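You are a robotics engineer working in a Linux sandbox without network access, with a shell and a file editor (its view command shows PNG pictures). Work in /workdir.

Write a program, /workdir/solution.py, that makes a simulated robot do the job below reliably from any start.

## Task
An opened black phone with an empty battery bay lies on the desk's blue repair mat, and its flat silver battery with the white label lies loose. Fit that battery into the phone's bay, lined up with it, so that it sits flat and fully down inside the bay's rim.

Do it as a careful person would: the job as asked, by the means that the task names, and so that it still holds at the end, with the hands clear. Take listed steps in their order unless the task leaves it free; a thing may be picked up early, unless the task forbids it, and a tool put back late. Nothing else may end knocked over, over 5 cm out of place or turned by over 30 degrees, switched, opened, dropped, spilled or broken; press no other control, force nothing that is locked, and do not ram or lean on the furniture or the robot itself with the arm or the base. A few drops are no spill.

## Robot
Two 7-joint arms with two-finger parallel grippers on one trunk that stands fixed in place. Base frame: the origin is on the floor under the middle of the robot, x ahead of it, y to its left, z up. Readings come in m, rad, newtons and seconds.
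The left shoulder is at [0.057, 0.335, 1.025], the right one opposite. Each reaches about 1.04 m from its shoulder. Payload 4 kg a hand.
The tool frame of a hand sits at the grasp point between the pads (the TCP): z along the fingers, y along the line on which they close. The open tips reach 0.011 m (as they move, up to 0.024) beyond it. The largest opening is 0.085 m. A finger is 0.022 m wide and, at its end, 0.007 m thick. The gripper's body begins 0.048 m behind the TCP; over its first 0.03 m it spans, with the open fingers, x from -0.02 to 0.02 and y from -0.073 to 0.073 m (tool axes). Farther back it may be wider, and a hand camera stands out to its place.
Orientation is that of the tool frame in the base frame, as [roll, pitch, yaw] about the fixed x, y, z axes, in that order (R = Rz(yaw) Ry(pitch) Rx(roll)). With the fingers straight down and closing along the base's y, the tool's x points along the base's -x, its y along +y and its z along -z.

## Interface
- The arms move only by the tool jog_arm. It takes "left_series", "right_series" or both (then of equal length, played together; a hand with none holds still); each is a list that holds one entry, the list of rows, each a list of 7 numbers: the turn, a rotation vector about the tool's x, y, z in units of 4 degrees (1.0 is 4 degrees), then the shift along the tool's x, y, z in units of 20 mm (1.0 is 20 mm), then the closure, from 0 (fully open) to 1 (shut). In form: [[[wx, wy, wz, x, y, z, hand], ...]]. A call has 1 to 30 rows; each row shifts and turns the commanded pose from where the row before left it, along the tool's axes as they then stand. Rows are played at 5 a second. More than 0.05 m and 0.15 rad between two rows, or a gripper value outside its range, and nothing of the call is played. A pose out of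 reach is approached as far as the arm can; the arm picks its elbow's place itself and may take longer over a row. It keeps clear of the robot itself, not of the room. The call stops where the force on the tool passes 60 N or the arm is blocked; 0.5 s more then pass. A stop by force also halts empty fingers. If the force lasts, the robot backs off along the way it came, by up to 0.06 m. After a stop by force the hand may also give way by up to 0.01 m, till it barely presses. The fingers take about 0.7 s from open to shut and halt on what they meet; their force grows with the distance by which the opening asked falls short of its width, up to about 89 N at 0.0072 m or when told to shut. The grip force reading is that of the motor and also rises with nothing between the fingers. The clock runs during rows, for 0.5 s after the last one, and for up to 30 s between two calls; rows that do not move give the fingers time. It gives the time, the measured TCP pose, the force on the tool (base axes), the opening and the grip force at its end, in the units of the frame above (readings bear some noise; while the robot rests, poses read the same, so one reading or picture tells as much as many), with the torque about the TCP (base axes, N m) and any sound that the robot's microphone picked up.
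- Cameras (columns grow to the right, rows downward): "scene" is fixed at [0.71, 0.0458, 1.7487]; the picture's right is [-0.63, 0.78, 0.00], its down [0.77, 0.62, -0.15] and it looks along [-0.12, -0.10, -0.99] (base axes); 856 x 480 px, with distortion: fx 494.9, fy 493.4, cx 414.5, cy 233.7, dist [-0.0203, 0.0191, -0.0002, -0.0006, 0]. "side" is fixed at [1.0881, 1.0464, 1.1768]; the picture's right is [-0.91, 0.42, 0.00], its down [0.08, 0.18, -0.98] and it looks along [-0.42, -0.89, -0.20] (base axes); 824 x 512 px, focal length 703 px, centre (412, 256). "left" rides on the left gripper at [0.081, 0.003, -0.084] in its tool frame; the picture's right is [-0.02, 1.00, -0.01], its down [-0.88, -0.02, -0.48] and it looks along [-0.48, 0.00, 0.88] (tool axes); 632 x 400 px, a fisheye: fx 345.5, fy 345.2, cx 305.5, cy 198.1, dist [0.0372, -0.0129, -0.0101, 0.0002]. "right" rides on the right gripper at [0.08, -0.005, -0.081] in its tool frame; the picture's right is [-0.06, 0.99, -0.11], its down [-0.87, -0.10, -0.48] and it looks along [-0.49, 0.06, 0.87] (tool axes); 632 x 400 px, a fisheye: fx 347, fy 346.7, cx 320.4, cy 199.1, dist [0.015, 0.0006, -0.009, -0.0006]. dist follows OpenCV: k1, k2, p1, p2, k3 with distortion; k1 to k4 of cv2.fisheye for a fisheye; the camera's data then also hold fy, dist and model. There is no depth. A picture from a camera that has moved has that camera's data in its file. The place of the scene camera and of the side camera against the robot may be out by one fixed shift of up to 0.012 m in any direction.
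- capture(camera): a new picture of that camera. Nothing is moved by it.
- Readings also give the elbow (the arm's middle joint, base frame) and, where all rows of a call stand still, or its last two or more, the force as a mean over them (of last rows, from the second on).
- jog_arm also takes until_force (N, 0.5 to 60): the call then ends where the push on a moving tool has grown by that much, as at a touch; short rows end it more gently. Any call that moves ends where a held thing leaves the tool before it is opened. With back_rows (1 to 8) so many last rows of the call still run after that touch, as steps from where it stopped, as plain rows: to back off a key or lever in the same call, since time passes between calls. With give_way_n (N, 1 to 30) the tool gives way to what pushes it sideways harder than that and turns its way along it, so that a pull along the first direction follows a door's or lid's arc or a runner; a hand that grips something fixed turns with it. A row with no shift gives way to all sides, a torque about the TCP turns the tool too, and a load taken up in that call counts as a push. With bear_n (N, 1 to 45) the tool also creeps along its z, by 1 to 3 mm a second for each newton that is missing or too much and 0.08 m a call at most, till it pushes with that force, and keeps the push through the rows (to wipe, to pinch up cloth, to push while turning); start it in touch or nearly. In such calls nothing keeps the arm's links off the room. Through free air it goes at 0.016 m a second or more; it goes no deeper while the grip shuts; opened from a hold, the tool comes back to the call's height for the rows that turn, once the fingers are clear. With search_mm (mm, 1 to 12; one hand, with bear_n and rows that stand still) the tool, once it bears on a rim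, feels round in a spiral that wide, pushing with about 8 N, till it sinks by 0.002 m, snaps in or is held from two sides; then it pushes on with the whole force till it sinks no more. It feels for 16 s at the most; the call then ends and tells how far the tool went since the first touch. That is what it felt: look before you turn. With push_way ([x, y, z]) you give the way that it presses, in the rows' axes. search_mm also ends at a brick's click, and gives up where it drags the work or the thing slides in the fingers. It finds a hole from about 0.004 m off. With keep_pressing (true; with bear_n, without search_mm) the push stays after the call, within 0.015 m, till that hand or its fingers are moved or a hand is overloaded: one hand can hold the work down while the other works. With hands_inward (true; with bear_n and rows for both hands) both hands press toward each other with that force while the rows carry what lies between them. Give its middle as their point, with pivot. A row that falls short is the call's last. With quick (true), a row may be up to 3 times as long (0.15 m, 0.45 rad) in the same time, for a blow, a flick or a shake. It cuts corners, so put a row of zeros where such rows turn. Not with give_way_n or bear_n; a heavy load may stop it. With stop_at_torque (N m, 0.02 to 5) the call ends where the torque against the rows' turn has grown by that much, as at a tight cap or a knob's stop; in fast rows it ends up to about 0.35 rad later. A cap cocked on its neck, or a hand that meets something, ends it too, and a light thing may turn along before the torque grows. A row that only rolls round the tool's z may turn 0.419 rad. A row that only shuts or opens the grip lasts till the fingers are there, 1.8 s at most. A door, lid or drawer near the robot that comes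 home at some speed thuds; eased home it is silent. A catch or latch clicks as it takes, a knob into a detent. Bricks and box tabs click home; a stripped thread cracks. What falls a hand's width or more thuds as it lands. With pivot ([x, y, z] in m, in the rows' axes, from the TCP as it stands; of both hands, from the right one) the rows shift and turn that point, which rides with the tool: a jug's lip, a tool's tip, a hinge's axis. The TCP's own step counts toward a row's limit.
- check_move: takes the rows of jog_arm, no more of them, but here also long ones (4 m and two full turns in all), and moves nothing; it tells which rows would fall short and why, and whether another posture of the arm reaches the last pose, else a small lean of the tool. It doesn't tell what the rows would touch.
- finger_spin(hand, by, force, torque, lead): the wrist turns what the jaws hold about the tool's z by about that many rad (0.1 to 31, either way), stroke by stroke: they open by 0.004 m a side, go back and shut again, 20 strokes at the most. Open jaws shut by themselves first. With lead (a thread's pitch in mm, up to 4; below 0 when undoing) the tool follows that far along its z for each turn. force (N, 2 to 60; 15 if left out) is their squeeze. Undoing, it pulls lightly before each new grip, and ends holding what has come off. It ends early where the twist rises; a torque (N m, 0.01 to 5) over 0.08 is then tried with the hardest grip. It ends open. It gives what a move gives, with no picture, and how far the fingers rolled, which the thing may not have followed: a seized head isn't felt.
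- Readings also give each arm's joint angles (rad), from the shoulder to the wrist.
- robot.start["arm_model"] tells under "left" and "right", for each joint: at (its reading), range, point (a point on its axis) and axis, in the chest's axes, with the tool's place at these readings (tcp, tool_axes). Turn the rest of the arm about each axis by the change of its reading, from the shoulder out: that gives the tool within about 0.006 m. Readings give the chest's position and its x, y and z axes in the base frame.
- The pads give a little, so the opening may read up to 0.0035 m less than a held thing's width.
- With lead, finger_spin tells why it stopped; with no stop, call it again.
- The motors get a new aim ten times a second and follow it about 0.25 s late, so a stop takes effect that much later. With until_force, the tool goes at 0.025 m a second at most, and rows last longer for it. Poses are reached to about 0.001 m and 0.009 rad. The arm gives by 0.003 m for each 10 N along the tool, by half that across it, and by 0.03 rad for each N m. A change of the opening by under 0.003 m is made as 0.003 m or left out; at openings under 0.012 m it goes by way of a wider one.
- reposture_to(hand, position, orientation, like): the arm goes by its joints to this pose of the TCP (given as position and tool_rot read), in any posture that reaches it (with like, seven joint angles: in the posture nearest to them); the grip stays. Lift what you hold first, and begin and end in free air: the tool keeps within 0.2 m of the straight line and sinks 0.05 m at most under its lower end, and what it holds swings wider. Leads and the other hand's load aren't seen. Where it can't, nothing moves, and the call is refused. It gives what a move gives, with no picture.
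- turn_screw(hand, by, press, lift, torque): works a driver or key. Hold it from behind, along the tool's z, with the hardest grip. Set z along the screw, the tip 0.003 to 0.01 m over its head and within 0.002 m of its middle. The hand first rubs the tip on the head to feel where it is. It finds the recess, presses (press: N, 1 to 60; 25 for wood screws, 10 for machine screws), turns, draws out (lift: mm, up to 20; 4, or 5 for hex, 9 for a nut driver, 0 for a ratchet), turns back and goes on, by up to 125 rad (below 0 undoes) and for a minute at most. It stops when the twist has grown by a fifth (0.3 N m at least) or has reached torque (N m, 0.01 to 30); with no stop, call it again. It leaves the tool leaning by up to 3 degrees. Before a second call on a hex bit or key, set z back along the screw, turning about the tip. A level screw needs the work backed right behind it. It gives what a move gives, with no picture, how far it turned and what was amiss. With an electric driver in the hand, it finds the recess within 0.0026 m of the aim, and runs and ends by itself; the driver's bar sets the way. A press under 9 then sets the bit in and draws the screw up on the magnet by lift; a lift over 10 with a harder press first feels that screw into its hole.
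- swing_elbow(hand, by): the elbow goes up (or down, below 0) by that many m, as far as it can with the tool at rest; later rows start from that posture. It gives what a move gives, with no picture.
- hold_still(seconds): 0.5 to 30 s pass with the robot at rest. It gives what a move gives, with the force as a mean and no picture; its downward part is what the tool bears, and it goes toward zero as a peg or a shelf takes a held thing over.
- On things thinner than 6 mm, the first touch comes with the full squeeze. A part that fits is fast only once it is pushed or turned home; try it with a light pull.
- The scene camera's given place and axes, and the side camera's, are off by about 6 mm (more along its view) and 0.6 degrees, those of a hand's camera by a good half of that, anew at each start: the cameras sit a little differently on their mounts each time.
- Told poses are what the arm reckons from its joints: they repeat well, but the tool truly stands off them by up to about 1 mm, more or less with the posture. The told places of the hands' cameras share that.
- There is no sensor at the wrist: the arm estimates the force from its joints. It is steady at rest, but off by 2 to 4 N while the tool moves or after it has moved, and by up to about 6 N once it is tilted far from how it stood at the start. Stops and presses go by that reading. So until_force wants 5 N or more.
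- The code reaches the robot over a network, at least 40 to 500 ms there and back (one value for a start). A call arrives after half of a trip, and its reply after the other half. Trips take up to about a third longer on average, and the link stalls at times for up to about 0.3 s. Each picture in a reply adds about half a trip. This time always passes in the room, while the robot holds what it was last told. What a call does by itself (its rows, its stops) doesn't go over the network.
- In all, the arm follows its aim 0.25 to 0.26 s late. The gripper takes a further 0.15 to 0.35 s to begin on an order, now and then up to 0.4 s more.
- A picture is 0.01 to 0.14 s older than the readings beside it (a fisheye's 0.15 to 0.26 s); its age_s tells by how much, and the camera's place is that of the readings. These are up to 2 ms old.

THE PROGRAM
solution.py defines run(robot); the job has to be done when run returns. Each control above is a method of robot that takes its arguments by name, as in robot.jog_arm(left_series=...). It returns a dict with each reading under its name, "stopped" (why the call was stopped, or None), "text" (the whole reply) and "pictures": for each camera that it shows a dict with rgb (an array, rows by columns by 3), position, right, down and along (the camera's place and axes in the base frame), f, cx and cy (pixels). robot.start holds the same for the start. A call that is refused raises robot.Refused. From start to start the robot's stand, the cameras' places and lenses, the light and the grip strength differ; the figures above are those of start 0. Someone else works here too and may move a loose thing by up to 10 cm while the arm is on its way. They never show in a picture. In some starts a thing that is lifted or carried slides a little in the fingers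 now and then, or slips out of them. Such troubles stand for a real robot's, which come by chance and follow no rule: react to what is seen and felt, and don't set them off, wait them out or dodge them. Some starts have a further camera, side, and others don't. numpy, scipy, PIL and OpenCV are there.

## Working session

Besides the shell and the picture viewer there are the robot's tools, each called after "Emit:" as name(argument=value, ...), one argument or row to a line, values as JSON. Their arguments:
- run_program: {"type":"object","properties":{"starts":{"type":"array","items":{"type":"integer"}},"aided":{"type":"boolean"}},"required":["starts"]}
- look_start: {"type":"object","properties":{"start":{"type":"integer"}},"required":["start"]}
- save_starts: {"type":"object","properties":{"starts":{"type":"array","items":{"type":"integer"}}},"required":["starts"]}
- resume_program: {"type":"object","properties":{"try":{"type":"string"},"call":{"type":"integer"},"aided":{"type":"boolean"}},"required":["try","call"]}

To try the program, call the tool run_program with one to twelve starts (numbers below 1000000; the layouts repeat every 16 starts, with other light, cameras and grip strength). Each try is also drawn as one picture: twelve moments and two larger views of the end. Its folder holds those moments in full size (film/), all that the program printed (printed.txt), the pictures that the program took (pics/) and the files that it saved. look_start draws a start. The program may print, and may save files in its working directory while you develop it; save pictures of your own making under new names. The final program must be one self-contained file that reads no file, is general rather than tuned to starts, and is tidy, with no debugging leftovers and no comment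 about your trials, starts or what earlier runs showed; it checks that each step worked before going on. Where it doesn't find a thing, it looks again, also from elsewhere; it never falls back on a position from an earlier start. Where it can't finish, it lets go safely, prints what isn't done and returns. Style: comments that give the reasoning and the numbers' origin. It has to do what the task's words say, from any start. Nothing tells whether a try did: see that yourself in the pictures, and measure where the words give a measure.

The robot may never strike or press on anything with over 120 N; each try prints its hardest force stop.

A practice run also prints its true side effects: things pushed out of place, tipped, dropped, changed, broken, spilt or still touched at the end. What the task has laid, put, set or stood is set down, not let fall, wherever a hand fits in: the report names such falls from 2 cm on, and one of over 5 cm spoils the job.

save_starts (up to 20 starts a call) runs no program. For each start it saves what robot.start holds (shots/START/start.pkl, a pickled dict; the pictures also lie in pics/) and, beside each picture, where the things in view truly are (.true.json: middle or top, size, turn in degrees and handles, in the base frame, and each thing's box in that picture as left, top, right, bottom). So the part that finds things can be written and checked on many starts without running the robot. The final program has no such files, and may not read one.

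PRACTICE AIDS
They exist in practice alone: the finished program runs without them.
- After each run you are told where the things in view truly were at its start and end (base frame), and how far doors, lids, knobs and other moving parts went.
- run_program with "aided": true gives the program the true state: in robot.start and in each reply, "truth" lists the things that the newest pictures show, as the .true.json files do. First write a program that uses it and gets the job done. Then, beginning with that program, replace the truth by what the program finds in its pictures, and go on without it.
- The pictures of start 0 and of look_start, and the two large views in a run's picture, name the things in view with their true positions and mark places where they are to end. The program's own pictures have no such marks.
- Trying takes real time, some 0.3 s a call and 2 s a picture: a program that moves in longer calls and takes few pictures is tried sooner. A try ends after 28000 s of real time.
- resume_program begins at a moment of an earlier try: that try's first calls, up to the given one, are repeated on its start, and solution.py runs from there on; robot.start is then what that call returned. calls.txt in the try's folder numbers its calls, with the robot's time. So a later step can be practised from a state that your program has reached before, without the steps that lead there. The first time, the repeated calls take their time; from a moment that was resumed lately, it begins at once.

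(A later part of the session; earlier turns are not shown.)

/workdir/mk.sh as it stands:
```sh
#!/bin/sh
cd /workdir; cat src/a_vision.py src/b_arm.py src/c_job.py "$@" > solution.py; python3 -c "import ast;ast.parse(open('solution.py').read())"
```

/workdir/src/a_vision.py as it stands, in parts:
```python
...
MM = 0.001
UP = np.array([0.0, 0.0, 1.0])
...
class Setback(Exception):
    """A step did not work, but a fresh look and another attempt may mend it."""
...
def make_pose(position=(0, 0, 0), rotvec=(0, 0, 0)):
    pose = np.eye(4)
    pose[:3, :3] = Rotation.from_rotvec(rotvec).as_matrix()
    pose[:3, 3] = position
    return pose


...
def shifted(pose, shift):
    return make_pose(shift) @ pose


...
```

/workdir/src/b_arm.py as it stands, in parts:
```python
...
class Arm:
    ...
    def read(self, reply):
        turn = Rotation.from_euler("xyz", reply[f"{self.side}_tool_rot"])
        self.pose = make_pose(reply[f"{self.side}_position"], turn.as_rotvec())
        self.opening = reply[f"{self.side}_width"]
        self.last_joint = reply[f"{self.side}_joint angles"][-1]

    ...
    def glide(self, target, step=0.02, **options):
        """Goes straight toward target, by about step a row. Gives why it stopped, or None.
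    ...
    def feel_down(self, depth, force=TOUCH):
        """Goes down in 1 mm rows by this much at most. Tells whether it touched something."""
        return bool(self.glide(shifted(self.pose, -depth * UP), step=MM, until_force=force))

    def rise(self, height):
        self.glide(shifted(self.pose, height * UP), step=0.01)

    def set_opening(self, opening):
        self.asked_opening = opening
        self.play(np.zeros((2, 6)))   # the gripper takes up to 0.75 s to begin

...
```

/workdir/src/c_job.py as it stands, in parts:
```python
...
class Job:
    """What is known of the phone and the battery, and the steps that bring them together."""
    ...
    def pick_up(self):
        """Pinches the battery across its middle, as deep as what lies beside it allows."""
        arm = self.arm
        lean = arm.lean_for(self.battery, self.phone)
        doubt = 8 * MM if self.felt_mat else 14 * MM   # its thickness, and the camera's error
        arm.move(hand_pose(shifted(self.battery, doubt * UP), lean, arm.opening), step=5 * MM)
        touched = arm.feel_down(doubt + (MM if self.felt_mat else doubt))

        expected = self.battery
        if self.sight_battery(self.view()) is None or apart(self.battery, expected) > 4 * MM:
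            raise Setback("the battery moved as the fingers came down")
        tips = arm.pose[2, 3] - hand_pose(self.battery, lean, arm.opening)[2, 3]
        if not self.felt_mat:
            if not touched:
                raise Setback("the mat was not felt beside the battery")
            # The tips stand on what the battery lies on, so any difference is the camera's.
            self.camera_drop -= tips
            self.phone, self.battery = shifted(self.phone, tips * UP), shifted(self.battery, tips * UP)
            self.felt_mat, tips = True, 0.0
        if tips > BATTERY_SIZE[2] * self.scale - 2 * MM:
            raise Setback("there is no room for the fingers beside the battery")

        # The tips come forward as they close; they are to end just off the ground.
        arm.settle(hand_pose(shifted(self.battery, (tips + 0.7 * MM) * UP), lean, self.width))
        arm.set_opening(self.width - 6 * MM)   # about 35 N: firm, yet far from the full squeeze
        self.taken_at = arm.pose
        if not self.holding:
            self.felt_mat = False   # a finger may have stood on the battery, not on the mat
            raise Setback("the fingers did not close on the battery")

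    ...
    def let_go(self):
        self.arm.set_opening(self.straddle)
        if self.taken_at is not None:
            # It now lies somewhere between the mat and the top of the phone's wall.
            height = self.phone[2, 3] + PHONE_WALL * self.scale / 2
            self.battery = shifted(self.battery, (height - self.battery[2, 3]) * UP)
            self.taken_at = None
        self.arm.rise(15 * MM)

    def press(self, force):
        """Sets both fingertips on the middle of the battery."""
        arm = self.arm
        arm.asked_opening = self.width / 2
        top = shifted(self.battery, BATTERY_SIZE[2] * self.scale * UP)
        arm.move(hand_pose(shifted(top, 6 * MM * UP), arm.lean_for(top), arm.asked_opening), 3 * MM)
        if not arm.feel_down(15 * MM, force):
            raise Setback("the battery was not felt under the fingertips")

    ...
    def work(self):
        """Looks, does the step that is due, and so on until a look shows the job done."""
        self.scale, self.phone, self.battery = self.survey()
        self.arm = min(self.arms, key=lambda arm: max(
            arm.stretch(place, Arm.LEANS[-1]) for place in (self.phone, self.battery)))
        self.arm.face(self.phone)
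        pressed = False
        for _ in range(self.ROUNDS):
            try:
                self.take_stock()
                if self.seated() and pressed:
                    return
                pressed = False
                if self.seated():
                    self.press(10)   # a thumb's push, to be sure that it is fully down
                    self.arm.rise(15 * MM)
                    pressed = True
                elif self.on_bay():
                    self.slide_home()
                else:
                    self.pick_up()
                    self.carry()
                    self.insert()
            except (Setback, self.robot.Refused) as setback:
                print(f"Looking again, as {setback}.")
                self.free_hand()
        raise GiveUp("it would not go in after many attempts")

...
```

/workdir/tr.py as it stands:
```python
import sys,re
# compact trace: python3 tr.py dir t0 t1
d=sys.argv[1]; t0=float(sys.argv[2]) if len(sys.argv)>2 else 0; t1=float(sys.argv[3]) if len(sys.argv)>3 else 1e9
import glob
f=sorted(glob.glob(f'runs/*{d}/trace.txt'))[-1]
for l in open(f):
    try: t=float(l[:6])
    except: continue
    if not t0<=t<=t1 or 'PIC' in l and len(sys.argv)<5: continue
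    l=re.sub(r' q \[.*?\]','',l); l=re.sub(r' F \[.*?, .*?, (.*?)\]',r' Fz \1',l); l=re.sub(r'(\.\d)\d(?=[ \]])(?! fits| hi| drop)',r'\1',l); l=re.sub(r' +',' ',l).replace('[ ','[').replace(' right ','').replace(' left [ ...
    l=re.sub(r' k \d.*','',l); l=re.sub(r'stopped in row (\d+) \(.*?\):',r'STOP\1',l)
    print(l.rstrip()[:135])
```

Emit:
run_program(
  starts=[200,201,202,210],
)

```text
start 200: the program ran to its end; ended at 72 s after 33 calls; force stops 0; side effects: none; picture: runs/011_start200/film.png
truly, at the start (base frame, m): old phone battery middle [0.802, 0.048, 0.843], turned -134.0 degrees; phone's battery bay top [0.666, -0.039, 0.843], turned -134.0 degrees; curved paper cutting middle [0.518, -0.209, 0.84], its own corners [[0.503, -0.198, 0.84], [0.499, -0.2, 0.84], [0.529, -0.228, 0.84], [0.538, -0.215, 0.84]], 100% lying open; computer mouse middle [0.496, -0.304, 0.857], turned -130.0 degrees; mouse wheel middle [0.516, -0.321, 0.861], turned to -0.0 degrees (shut 0.0, open 360.0); plastic pry sheet middle [0.561, -0.252, 0.841], its own corners [[0.564, -0.217, 0.841], [0.527, -0.252, 0.841], [0.579, -0.296, 0.841], [0.606, -0.255, 0.841]], 100% lying open; yellow-capped screwdriver middle [0.607, -0.135, 0.845], turned 158.0 degrees; mouse pad middle [0.496, -0.336, 0.839], turned -134.0 degrees; pointed paper cutting middle [0.552, -0.319, 0.84], its own corners [[0.542, -0.308, 0.84], [0.532, -0.319, 0.84], [0.567, -0.327, 0.84], [0.567, -0.326, 0.84]], 100% lying open; long paper cutting middle [0.61, -0.258, 0.839], its own corners [[0.606, -0.217, 0.837], [0.59, -0.296, 0.841], [0.602, -0.293, 0.84], [0.626, -0.233, 0.837]], 100% lying open; bamboo toothbrush middle [0.644, -0.167, 0.848], turned -16.0 degrees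; green screwdriver middle [0.64, -0.179, 0.845], turned 162.0 degrees; opened phone middle [0.674, -0.031, 0.846], turned -134.0 degrees; front camera module middle [0.744, -0.238, 0.843], turned -84.0 degrees; SIM card middle [0.751, -0.255, 0.841], turned -112.0 degrees; cased phone middle [0.819, -0.123, 0.921], turned -132.0 degrees
truly, at the end (base frame, m): old phone battery middle [0.666, -0.039, 0.846], turned -134.0 degrees; phone's battery bay top [0.666, -0.039, 0.843], turned -134.0 degrees; opened phone middle [0.674, -0.031, 0.846], turned -134.0 degrees; yellow-capped screwdriver middle [0.607, -0.135, 0.845], turned 158.0 degrees; cased phone middle [0.819, -0.123, 0.921], turned -132.0 degrees; bamboo toothbrush middle [0.644, -0.167, 0.848], turned -16.0 degrees; green screwdriver middle [0.64, -0.179, 0.845], turned 162.0 degrees; silicone repair mat middle [0.832, -0.052, 0.843], turned -133.0 degrees; column clamp knob middle [0.851, -0.187, 1.01], turned to 0.0 degrees (shut 0.0, open 90.0); bubble wrap sleeve middle [0.908, -0.042, 0.899], its own corners [[0.862, 0.021, 0.843], [0.84, -0.079, 0.843], [0.951, -0.104, 0.958], [0.972, -0.004, 0.958]], 76% lying open; front camera module middle [0.744, -0.238, 0.843], turned -84.0 degrees; microscope focus block middle [0.902, -0.132, 1.032], slid to -0.0003 (shut -0.091, open 0.107); focus knob middle [0.913, -0.12, 1.009], turned to -10.6 degrees (shut -108.0, open 360.0); long paper cutting middle [0.61, -0.258, 0.839], its own corners [[0.606, -0.217, 0.837], [0.59, -0.296, 0.841], [0.602, -0.293, 0.84], [0.626, -0.233, 0.837]], 100% lying open; curved paper cutting middle [0.518, -0.209, 0.84], its own corners [[0.503, -0.198, 0.84], [0.499, -0.2, 0.84], [0.529, -0.228, 0.84], [0.538, -0.215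, 0.84]], 100% lying open; SIM card middle [0.751, -0.255, 0.841], turned -112.0 degrees
truly, parts that move: mouse wheel turns from 0 (shut) to 360 (open) degrees: -0 at the start, -0 to -0 on the way, -0 at the end; column clamp knob turns from 0 (shut) to 90 (open) degrees: 0 at the start, 0 to 0 on the way, 0 at the end; microscope focus block slides from -91 (shut) to 107 (open) mm: -0.1 at the start, -0.3 to -0.1 on the way, -0.3 at the end; focus knob turns from -108 (shut) to 360 (open) degrees: -3 at the start, -10.6 to -3 on the way, -10.6 at the end; left desk drawer slides from 0 (shut) to 330 (open) mm: 0 at the start, 0 to 0 on the way, 0 at the end
The battery sits flat and fully down in the phone's bay.
rel [ 0.24  0.26  2.79 -0.38 -0.1  -0.22] k 1.059 drop 2.7 ['pick_up', 'insert']

start 201: the program ran to its end; ended at 58 s after 31 calls; force stops 0; side effects: none; picture: runs/011_start201/film.png
truly, at the start (base frame, m): old phone battery middle [0.824, -0.029, 0.75], turned -140.0 degrees; phone's battery bay top [0.693, -0.095, 0.749], turned -140.0 degrees; mouse wheel middle [0.532, -0.334, 0.765], turned to -0.0 degrees (shut 0.0, open 360.0); computer mouse middle [0.516, -0.316, 0.762], turned -136.0 degrees; pointed paper cutting middle [0.565, -0.336, 0.747], its own corners [[0.556, -0.324, 0.747], [0.547, -0.333, 0.747], [0.577, -0.344, 0.747], [0.577, -0.343, 0.747]], 100% lying open; plastic pry sheet middle [0.579, -0.276, 0.747], its own corners [[0.585, -0.245, 0.747], [0.549, -0.273, 0.747], [0.591, -0.318, 0.747], [0.619, -0.283, 0.747]], 100% lying open; mouse pad middle [0.513, -0.345, 0.745], turned -140.0 degrees; long paper cutting middle [0.622, -0.286, 0.746], its own corners [[0.623, -0.249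, 0.744], [0.601, -0.318, 0.747], [0.612, -0.317, 0.747], [0.639, -0.265, 0.744]], 100% lying open; curved paper cutting middle [0.544, -0.234, 0.747], its own corners [[0.532, -0.222, 0.747], [0.528, -0.224, 0.747], [0.552, -0.252, 0.747], [0.562, -0.241, 0.747]], 100% lying open; laptop's Space key middle [0.701, -0.471, 0.815], slid to -0.0 (shut 0.0, open 0.001); laptop middle [0.685, -0.482, 0.806], turned -140.0 degrees; laptop's AltGr key middle [0.653, -0.512, 0.815], slid to -0.0 (shut 0.0, open 0.001); green screwdriver middle [0.657, -0.218, 0.751], turned 156.0 degrees; laptop's Alt key middle [0.749, -0.431, 0.815], slid to -0.0 (shut 0.0, open 0.001); laptop's B key middle [0.707, -0.491, 0.822], slid to -0.0 (shut 0.0, open 0.001); laptop's V key middle [0.723, -0.477, 0.822], slid to -0.0 (shut 0.0, open 0.001)
truly, at the end (base frame, m): old phone battery middle [0.693, -0.095, 0.752], turned -140.0 degrees; phone's battery bay top [0.693, -0.095, 0.749], turned -140.0 degrees; opened phone middle [0.702, -0.088, 0.752], turned -140.0 degrees; yellow-capped screwdriver middle [0.631, -0.175, 0.751], turned 152.0 degrees; cased phone middle [0.823, -0.185, 0.819], turned -138.0 degrees; bamboo toothbrush middle [0.662, -0.208, 0.754], turned -22.0 degrees; green screwdriver middle [0.657, -0.218, 0.751], turned 156.0 degrees; silicone repair mat middle [0.841, -0.122, 0.749], turned -139.0 degrees; column clamp knob middle [0.845, -0.245, 0.9], turned to 0.0 degrees (shut 0.0, open 90.0); microscope focus block middle [0.897, -0.2, 0.92], slid to -0.0004 (shut -0.082, open 0.096); bubble wrap sleeve middle [0.91, -0.12, 0.8], its own corners [[0.875, -0.059, 0.749], [0.846, -0.147, 0.749], [0.943, -0.18, 0.853], [0.972, -0.092, 0.853]], 76% lying open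; focus knob middle [0.908, -0.191, 0.899], turned to -12.0 degrees (shut -108.0, open 360.0); front camera module middle [0.745, -0.281, 0.749], turned -90.0 degrees; long paper cutting middle [0.622, -0.286, 0.746], its own corners [[0.623, -0.249, 0.744], [0.601, -0.318, 0.747], [0.612, -0.317, 0.747], [0.639, -0.265, 0.744]], 100% lying open; curved paper cutting middle [0.544, -0.234, 0.747], its own corners [[0.532, -0.222, 0.747], [0.528, -0.224, 0.747], [0.552, -0.252, 0.747], [0.562, -0.241, 0.747]], 100% lying open; SIM card middle [0.749, -0.296, 0.747], turned -118.0 degrees
truly, parts that move: mouse wheel turns from 0 (shut) to 360 (open) degrees: -0 at the start, -0 to -0 on the way, -0 at the end; laptop's Space key slides from 0 (shut) to 1 (open) mm: -0 at the start, -0 to -0 on the way, -0 at the end; laptop's AltGr key slides from 0 (shut) to 1 (open) mm: -0 at the start, -0 to -0 on the way, -0 at the end; laptop's Alt key slides from 0 (shut) to 1 (open) mm: -0 at the start, -0 to -0 on the way, -0 at the end; laptop's B key slides from 0 (shut) to 1 (open) mm: -0 at the start, -0 to -0 on the way, -0 at the end; laptop's V key slides from 0 (shut) to 1 (open) mm: -0 at the start, -0 to -0 on the way, -0 at the end; column clamp knob turns from 0 (shut) to 90 (open) degrees: 0 at the start, 0 to 0 on the way, 0 at the end; microscope focus block slides from -82 (shut) to 96 (open) mm: -0.1 at the start, -0.4 to -0.1 on the way, -0.4 at the end
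The battery sits flat and fully down in the phone's bay.
rel [ 0.13 -0.09  2.68 -0.23  0.1   0.16] k 0.959 drop 0.6 ['pick_up', 'insert']

start 202: the program ran to its end; ended at 54 s after 31 calls; force stops 0; side effects: none; picture: runs/011_start202/film.png
truly, at the start (base frame, m): old phone battery middle [0.805, 0.016, 0.753], turned -134.0 degrees; phone's battery bay top [0.683, -0.062, 0.753], turned -134.0 degrees; mouse wheel middle [0.549, -0.314, 0.769], turned to -0.0 degrees (shut 0.0, open 360.0); computer mouse middle [0.531, -0.299, 0.766], turned -130.0 degrees; plastic pry sheet middle [0.589, -0.252, 0.751], its own corners [[0.592, -0.222, 0.751], [0.559, -0.252, 0.751], [0.605, -0.292, 0.751], [0.629, -0.255, 0.751]], 100% lying open; pointed paper cutting middle [0.581, -0.313, 0.751], its own corners [[0.571, -0.302, 0.751], [0.563, -0.312, 0.751], [0.594, -0.32, 0.751], [0.594, -0.318, 0.751]], 100% lying open; curved paper cutting middle [0.55, -0.214, 0.751], its own corners [[0.537, -0.204, 0.751], [0.533, -0.206, 0.751], [0.56, -0.231, 0.751], [0.568, -0.22, 0.751]], 100% lying open; long paper cutting middle [0.632, -0.258, 0.75], its own corners [[0.63, -0.221, 0.748], [0.615, -0.292, 0.751], [0.626, -0.29, 0.751], [0.647, -0.236, 0.748]], 100% lying open; mouse pad middle [0.531, -0.327, 0.749], turned -134.0 degrees; green screwdriver middle [0.66, -0.187, 0.755], turned 161.0 degrees; yellow-capped screwdriver middle [0.63, -0.148, 0.755], turned 158.0 degrees; bamboo toothbrush middle [0.664, -0.177, 0.757], turned -16.0 degrees; laptop's Space key middle [0.729, -0.432, 0.818], slid to -0.0 (shut 0.0, open 0.001); laptop middle [0.714, -0.444, 0.809], turned -134.0 degrees; laptop's Alt key middle [0.773,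 -0.387, 0.818], slid to -0.0 (shut 0.0, open 0.001); front camera module middle [0.753, -0.24, 0.753], turned -84.0 degrees
truly, at the end (base frame, m): old phone battery middle [0.683, -0.063, 0.756], turned -134.0 degrees; phone's battery bay top [0.683, -0.062, 0.753], turned -134.0 degrees; opened phone middle [0.691, -0.055, 0.756], turned -134.0 degrees; yellow-capped screwdriver middle [0.63, -0.148, 0.755], turned 158.0 degrees; cased phone middle [0.82, -0.138, 0.822], turned -132.0 degrees; bamboo toothbrush middle [0.664, -0.177, 0.757], turned -16.0 degrees; green screwdriver middle [0.66, -0.187, 0.755], turned 161.0 degrees; silicone repair mat middle [0.832, -0.074, 0.753], turned -133.0 degrees; column clamp knob middle [0.848, -0.195, 0.903], turned to 0.0 degrees (shut 0.0, open 90.0); microscope focus block middle [0.895, -0.145, 0.922], slid to -0.0003 (shut -0.081, open 0.095); focus knob middle [0.904, -0.135, 0.902], turned to -11.6 degrees (shut -108.0, open 360.0); bubble wrap sleeve middle [0.899, -0.065, 0.803], its own corners [[0.859, -0.009, 0.753], [0.839, -0.098, 0.752], [0.938, -0.121, 0.856], [0.957, -0.031, 0.856]], 77% lying open; front camera module middle [0.753, -0.24, 0.753], turned -84.0 degrees; long paper cutting middle [0.632, -0.258, 0.75], its own corners [[0.63, -0.221, 0.748], [0.615, -0.292, 0.751], [0.626, -0.29, 0.751], [0.647, -0.236, 0.748]], 100% lying open; curved paper cutting middle [0.55, -0.214, 0.751], its own corners [[0.537, -0.204, 0.751], [0.533, -0.206, 0.751], [0.56, -0.231, 0.751], [0.568, -0.22, 0.751]], 100% lying open; flux bottle cap middle [0.907, -0.135, 0.8], turned -134.0 degrees
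truly, parts that move: mouse wheel turns from 0 (shut) to 360 (open) degrees: -0 at the start, -0 to -0 on the way, -0 at the end; laptop's Space key slides from 0 (shut) to 1 (open) mm: -0 at the start, -0 to -0 on the way, -0 at the end; laptop's Alt key slides from 0 (shut) to 1 (open) mm: -0 at the start, -0 to -0 on the way, -0 at the end; column clamp knob turns from 0 (shut) to 90 (open) degrees: 0 at the start, 0 to 0 on the way, 0 at the end; microscope focus block slides from -81 (shut) to 95 (open) mm: -0.1 at the start, -0.3 to -0.1 on the way, -0.3 at the end; focus knob turns from -108 (shut) to 360 (open) degrees: -4.7 at the start, -11.6 to -4.7 on the way, -11.6 at the end; left desk drawer slides from 0 (shut) to 296 (open) mm: 0 at the start, 0 to 0 on the way, 0 at the end
The battery sits flat and fully down in the phone's bay.
rel [-0.4  -0.01  2.49 -0.13 -0.14  0.04] k 0.943 drop 3.0 ['pick_up', 'insert']

start 210: the program ran to its end; ended at 71 s after 40 calls; force stops 0; side effects: none; picture: runs/011_start210/film.png
truly, at the start (base frame, m): old phone battery middle [0.812, 0.017, 0.839], turned -137.0 degrees; phone's battery bay top [0.671, -0.064, 0.839], turned -137.0 degrees; computer mouse middle [0.487, -0.322, 0.853], turned -133.0 degrees; curved paper cutting middle [0.513, -0.228, 0.836], its own corners [[0.499, -0.215, 0.836], [0.494, -0.217, 0.836], [0.523, -0.247, 0.836], [0.533, -0.235, 0.836]], 100% lying open; plastic pry sheet middle [0.555, -0.273, 0.836], its own corners [[0.56, -0.238, 0.836], [0.521, -0.271, 0.836], [0.57, -0.318, 0.836], [0.6, -0.278, 0.836]], 100% lying open; mouse pad middle [0.485, -0.354, 0.834], turned -137.0 degrees; pointed paper cutting middle [0.542, -0.34, 0.836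], its own corners [[0.532, -0.328, 0.836], [0.522, -0.338, 0.836], [0.556, -0.349, 0.836], [0.557, -0.348, 0.836]], 100% lying open; long paper cutting middle [0.603, -0.282, 0.835], its own corners [[0.602, -0.24, 0.832], [0.582, -0.318, 0.836], [0.594, -0.317, 0.836], [0.62, -0.257, 0.833]], 100% lying open; yellow-capped screwdriver middle [0.606, -0.157, 0.841], turned 155.0 degrees; bamboo toothbrush middle [0.643, -0.191, 0.843], turned -18.0 degrees; green screwdriver middle [0.638, -0.203, 0.84], turned 159.0 degrees; opened phone middle [0.679, -0.056, 0.841], turned -137.0 degrees; mouse cord middle [0.507, -0.503, 0.841]; front camera module middle [0.739, -0.268, 0.838], turned -87.0 degrees
truly, at the end (base frame, m): old phone battery middle [0.67, -0.064, 0.841], turned -137.0 degrees; phone's battery bay top [0.671, -0.064, 0.839], turned -137.0 degrees; opened phone middle [0.68, -0.056, 0.841], turned -137.0 degrees; yellow-capped screwdriver middle [0.606, -0.157, 0.841], turned 155.0 degrees; cased phone middle [0.822, -0.156, 0.917], turned -135.0 degrees; bamboo toothbrush middle [0.643, -0.191, 0.843], turned -18.0 degrees; green screwdriver middle [0.638, -0.203, 0.84], turned 159.0 degrees; silicone repair mat middle [0.837, -0.085, 0.838], turned -135.0 degrees; column clamp knob middle [0.85, -0.222, 1.007], turned to 0.0 degrees (shut 0.0, open 90.0); bubble wrap sleeve middle [0.914, -0.078, 0.895], its own corners [[0.871, -0.013, 0.838], [0.844, -0.113, 0.838], [0.955, -0.143, 0.954], [0.981, -0.043, 0.955]], 76% lying open; front camera module middle [0.739, -0.268, 0.838], turned -87.0 degrees; microscope focus block middle [0.904, -0.168, 1.029], slid to -0.0004 (shut -0.091, open 0.108); focus knob middle [0.916, -0.157, 1.006],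 turned to -13.0 degrees (shut -108.0, open 360.0); long paper cutting middle [0.603, -0.282, 0.835], its own corners [[0.602, -0.24, 0.832], [0.582, -0.318, 0.836], [0.594, -0.317, 0.836], [0.62, -0.257, 0.833]], 100% lying open; curved paper cutting middle [0.513, -0.228, 0.836], its own corners [[0.499, -0.215, 0.836], [0.494, -0.217, 0.836], [0.523, -0.247, 0.836], [0.533, -0.235, 0.836]], 100% lying open; SIM card middle [0.745, -0.285, 0.836], turned -115.0 degrees
truly, parts that move: column clamp knob turns from 0 (shut) to 90 (open) degrees: 0 at the start, 0 to 0 on the way, 0 at the end; microscope focus block slides from -91 (shut) to 108 (open) mm: -0.1 at the start, -0.4 to -0.1 on the way, -0.4 at the end; focus knob turns from -108 (shut) to 360 (open) degrees: -3.5 at the start, -13 to -3.5 on the way, -13 at the end; left desk drawer slides from 0 (shut) to 333 (open) mm: 0 at the start, 0 to 0 on the way, 0 at the end
Looking again, as the battery was not felt under the fingertips.
The battery sits flat and fully down in the phone's bay.
rel [-0.5  -0.17  2.64 -0.01  0.07  0.03] k 1.067 drop 1.6 ['pick_up', 'insert']
```

```bash
cd /workdir; python3 tr.py start210 17 80 | grep -v "battery \["; for s in 200 201 202; do python3 tr.py start$s | grep -A2 "> press"; python3 tr.py start$s | grep -B6 "> carry" | grep '#'; done
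```

```text
 19.1 #9[813.9 25.1 865.4 179.9 -25.9 43.1] w 85.1 g 0.0 Fz 2.0
 24.9 #10[814.3 25.6 850.6 179.9 -26.1 43.0] w 83.3 g 0.4 Fz -1.2 STOP26 the force on the tool changed by as much as was asked; the com
 26.4 #12[812.1 23.7 855.7 -179.6 -25.9 42.9] w 83.3 g 0.0 Fz -1.0
 27.7 #13[811.7 23.7 856.7 -179.6 -25.9 42.9] w 83.3 g 0.0 Fz -0.5
 29.5 #14[812.1 23.7 857.9 -179.6 -25.9 43.0] w 67.7 g 34.6 Fz 1.7
 29.5 > carry
 31.3 #15[812.1 23.8 873.3 -179.5 -25.9 42.8] w 67.7 g 34.0 Fz -2.6
 35.4 #17[673.4 -61.5 873.8 -179.5 -25.9 42.8] w 67.7 g 35.2 Fz -0.6
 35.4 > insert
 35.4 phone [668.9 -59.4 835.0 0.2 -0.2 43.0] sup 0.96 fits 2 rel [0.1 -0.1 16.1 1.2 -0.0 0.2] misfit 0.25 hi 15.9
 39.0 #19[673.8 -61. 865.3 179.7 -26.0 43.0] w 67.7 g 34.2 Fz 0.8 STOP14 the force on the tool changed by as much as was asked; the com
 40.2 #20[673.7 -61.2 866.5 179.7 -26.0 43.0] w 67.7 g 35.0 Fz -0.3
 40.2 phone [668.6 -59.4 835.5 0.4 -0.3 43.0] sup 0.88 fits 2 rel [0.8 -0.3 8.4 0.4 -0.1 0.0] misfit 0.55 hi 8.3
 41.6 #22[672.9 -60.9 866.3 179.7 -26.1 42.9] w 67.7 g 34.4 Fz 0.4
 42.8 #23[672.8 -61.7 866.4 179.7 -26.0 42.9] w 67.7 g 35.2 Fz 0.8
 42.8 phone [668.6 -59.5 835.4 0.4 -0.3 43.0] sup 0.88 fits 2 rel [-0.4 -0.2 8.3 0.4 -0.1 0.0] misfit 0.26 hi 8.2
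 42.8 > let_go
 45.0 #25[672.8 -61.7 866.4 179.7 -26.1 42.9] w 83.6 g 0.1 Fz 1.5
 46.4 #26[672.4 -62.1 881.4 179.7 -26.1 42.9] w 83.6 g 0.1 Fz -1.0
 46.4 > take_stock
 47.6 #27[670.8 -58.1 886. -179.7 -24.9 42.8 ] w 83.6 g 0.0 Fz -0.6
 47.6 phone [668.9 -59.0 835.2 0.3 -0.2 43.0] sup 0.97 fits 2 rel [-0.4 -0.2 2.8 0.0 -0.2 -0.0] misfit 0.33 hi 2.9
 47.6 > press
 49.7 #29[668.8 -59.1 876.5 -179.6 -24.9 42.8 ] w 33.7 g 0.0 Fz 0.7
 53.9 #30[668.8 -59. 868.8 -179.9 -25.3 42.9] w 34.0 g 0.2 Fz 9.2
 53.9 !! press Setback('the battery was not felt under the fingertips')
 53.9 > free_hand
 53.9 > let_go
 56.5 #31[668.9 -59. 869. -179.9 -25.3 42.9] w 83.6 g 0.0 Fz -1.4
 57.9 #32[668.4 -59.3 876.8 -179.9 -24.8 43.2 ] w 83.6 g 0.1 Fz -1.2
 57.9 > take_stock
 59.1 #33[670.9 -57.1 885.3 -179.9 -24.8 43.2 ] w 83.6 g 0.1 Fz 0.2
 59.1 phone [668.9 -59.5 835.1 0.3 -0.3 43.0] sup 0.95 fits 2 rel [-0.5 -0.1 2.5 -0.2 0.0 -0.0] misfit 0.32 hi 2.6
 59.1 > press
 61.2 #35[669. -61.3 876.4 -179.9 -24.9 42.6] w 33.3 g 0.0 Fz -1.5
 64.8 #36[668.6 -60.8 868.9 179.9 -24.9 42.8 ] w 33.3 g 0.1 Fz 2.0 STOP15 the force on the tool changed by as much as was asked; the co
 66.2 #37[668.6 -60.9 883.6 179.9 -24.9 42.8 ] w 33.3 g 0.0 Fz -0.7
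 66.2 > take_stock
 67.9 #38[671.4 -57.6 885.3 179.9 -25.0 43.2 ] w 83.6 g 0.2 Fz -0.4
 67.9 phone [669.0 -59.5 835.1 0.3 -0.4 43.0] sup 0.95 fits 2 rel [-0.5 -0.1 2.6 -0.0 0.0 0.0] misfit 0.32 hi 2.5
 70.9 #40[669.9 -58.4 976. 179.9 -25.0 43.2 ] w 83.6 g 0.0 Fz -0.3
 56.2 > press
 59.1 #28[663.2 -36.9 881.2 179.7 -25.1 45.7] w 33.3 g 0.0 Fz 0.9
 63.8 #29[662.7 -36.4 873.4 -179.9 -25.3 45.7] w 33.3 g 0.3 Fz 1.7 STOP18 the force on the tool changed by as much as was asked; the co
 21.9 #9[803.2 54. 871.3 179.9 -27.1 46.1] w 85.1 g 0.0 Fz 0.7
 27.2 #10[802.9 53.7 855.7 179.9 -27.2 46.2] w 82.3 g 0.6 Fz 1.8 STOP21 the force on the tool changed by as much as was asked; the comm
 29.7 #12[801.8 51.8 859.9 -179.9 -27.1 46.1] w 82.3 g 0.0 Fz 0.4
 31.3 #13[801.9 52. 861.1 -179.9 -27.1 46.1] w 82.3 g 0.0 Fz 0.3
 33.7 #14[802. 51.5 861.8 179.9 -27.1 46.2] w 67.2 g 40.0 Fz 1.0
 45.2 > press
 47.2 #26[691.3 -92.8 786.8 179.9 -25.1 40.3] w 30.9 g 0.1 Fz 1.2
 51.2 #27[691.3 -93.4 779.7 -179.9 -24.5 40.3] w 30.9 g 0.1 Fz 2.3 STOP17 the force on the tool changed by as much as was asked; the co
 19.7 #9[826.2 -25.3 779.4 179.9 -25.1 39.8] w 77.2 g 0.1 Fz 1.5
 24.7 #10[826.5 -25.7 764.7 179.9 -25.2 39.8] w 76.2 g 0.1 Fz 2.4 STOP22 the force on the tool changed by as much as was asked; the com
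 26.3 #12[824.7 -25.9 768.7 179.9 -25.1 40.5] w 76.2 g 0.2 Fz 0.8
 27.5 #13[824.5 -25.9 769.8 179.9 -25.1 40.5] w 76.2 g 0.1 Fz 0.8
 30.1 #14[824.7 -26.1 770.1 179.9 -25.1 40.5] w 60.9 g 20.4 Fz 0.2
 42.8 > press
 45.0 #26[680.9 -60.8 791. -179.9 -24.8 45.8] w 29.6 g 0.0 Fz -0.1
 48.8 #27[681.2 -60.4 783.4 -179.9 -24.8 45.8] w 29.6 g 0.1 Fz 1.2 STOP16 the force on the tool changed by as much as was asked; the co
 17.7 #9[806.8 20.5 784.6 179.6 -25.3 46.0] w 76.5 g 0.0 Fz -0.3
 23.1 #10[806.9 20.3 768.2 -179.9 -25.1 46.0] w 75.2 g 0.9 Fz 0.5 STOP24 the force on the tool changed by as much as was asked; the com
 24.7 #12[804.8 18.3 772.6 179.7 -25.2 46.1] w 75.2 g 0.2 Fz 0.0
 26.7 #13[804.2 18.3 773.1 179.5 -25.2 46.0] w 60.0 g 22.5 Fz -0.4
```

```bash
cd /workdir; python3 - <<'E'
s=open('src/b_arm.py').read()
s=s.replace('''        """Goes down in 1 mm rows by this much at most. Tells whether it touched something."""
        return bool(self.glide(shifted(self.pose, -depth * UP), step=MM, until_force=force))''','''        """Feels for something up to this far below, in short rows. Tells if it touched."""
        depth += force * 1.5 * MM   # arm and fingers give this much before the stop comes
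        return bool(self.glide(shifted(self.pose, -depth * UP), step=MM, until_force=force))''')
open('src/b_arm.py','w').write(s)
s=open('src/c_job.py').read()
s=s.replace('''        doubt = 8 * MM if self.felt_mat else 14 * MM   # its thickness, and the camera's error
''','''        doubt = 13 * MM   # the camera may be this far out in height
''').replace("arm.feel_down(doubt + (MM if self.felt_mat else doubt))","arm.feel_down(2 * doubt)")
s=s.replace("(tips + 0.7 * MM) * UP","max(tips + 0.7 * MM, 0) * UP")
s=s.replace('''        self.arm.set_opening(self.straddle)
        if self.taken_at is not None:
''','''        if self.taken_at is not None:
            self.arm.set_opening(self.straddle)
''')
s=s.replace("arm.feel_down(15 * MM, force)","arm.feel_down(12 * MM, force)").replace("self.press(10)","self.press(8)")
open('src/c_job.py','w').write(s)
E
cat > src/y_drop.py <<'E'


# TEST: misplace the battery once
_carry = Job.carry; _once = []
def _bad_carry(s):
    if _once: return _carry(s)
    _once.append(1)
    g = np.random.default_rng(int(abs(s.robot.start['pictures']['scene']['position'][0]) * 1e6))
    cases = CASES
    x, y, a, h = cases[int(g.integers(len(cases)))](g)
    print('DROP', np.round([x, y, a, h], 1))
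    lined = Job.lined_up
    Job.lined_up = lambda j: lined(j) @ make_pose((x * MM, y * MM, 0), np.radians(a) * UP)
    try: _carry(s)
    finally: Job.lined_up = lined
    s.arm.rise(-h * MM)
    s.arm.set_opening(s.straddle)
    raise Setback('test')
def _path(g, lo, hi):
    x = g.uniform(lo, hi); return x, -0.236 * x + g.uniform(-2, 2), g.uniform(-4, 4), 0
CASES = [lambda g: (g.uniform(-3, 3), g.choice([-1, 1]) * g.uniform(1.8, 3.5), g.uniform(-2, 2), 5), lambda g: _path(g, 5, 25), lambda g: _path(g, 25, 46), lambda g: _path(g, 46, 75)]
E
./mk.sh src/y_drop.py src/z_debug.py
```

```text
(no output)
```

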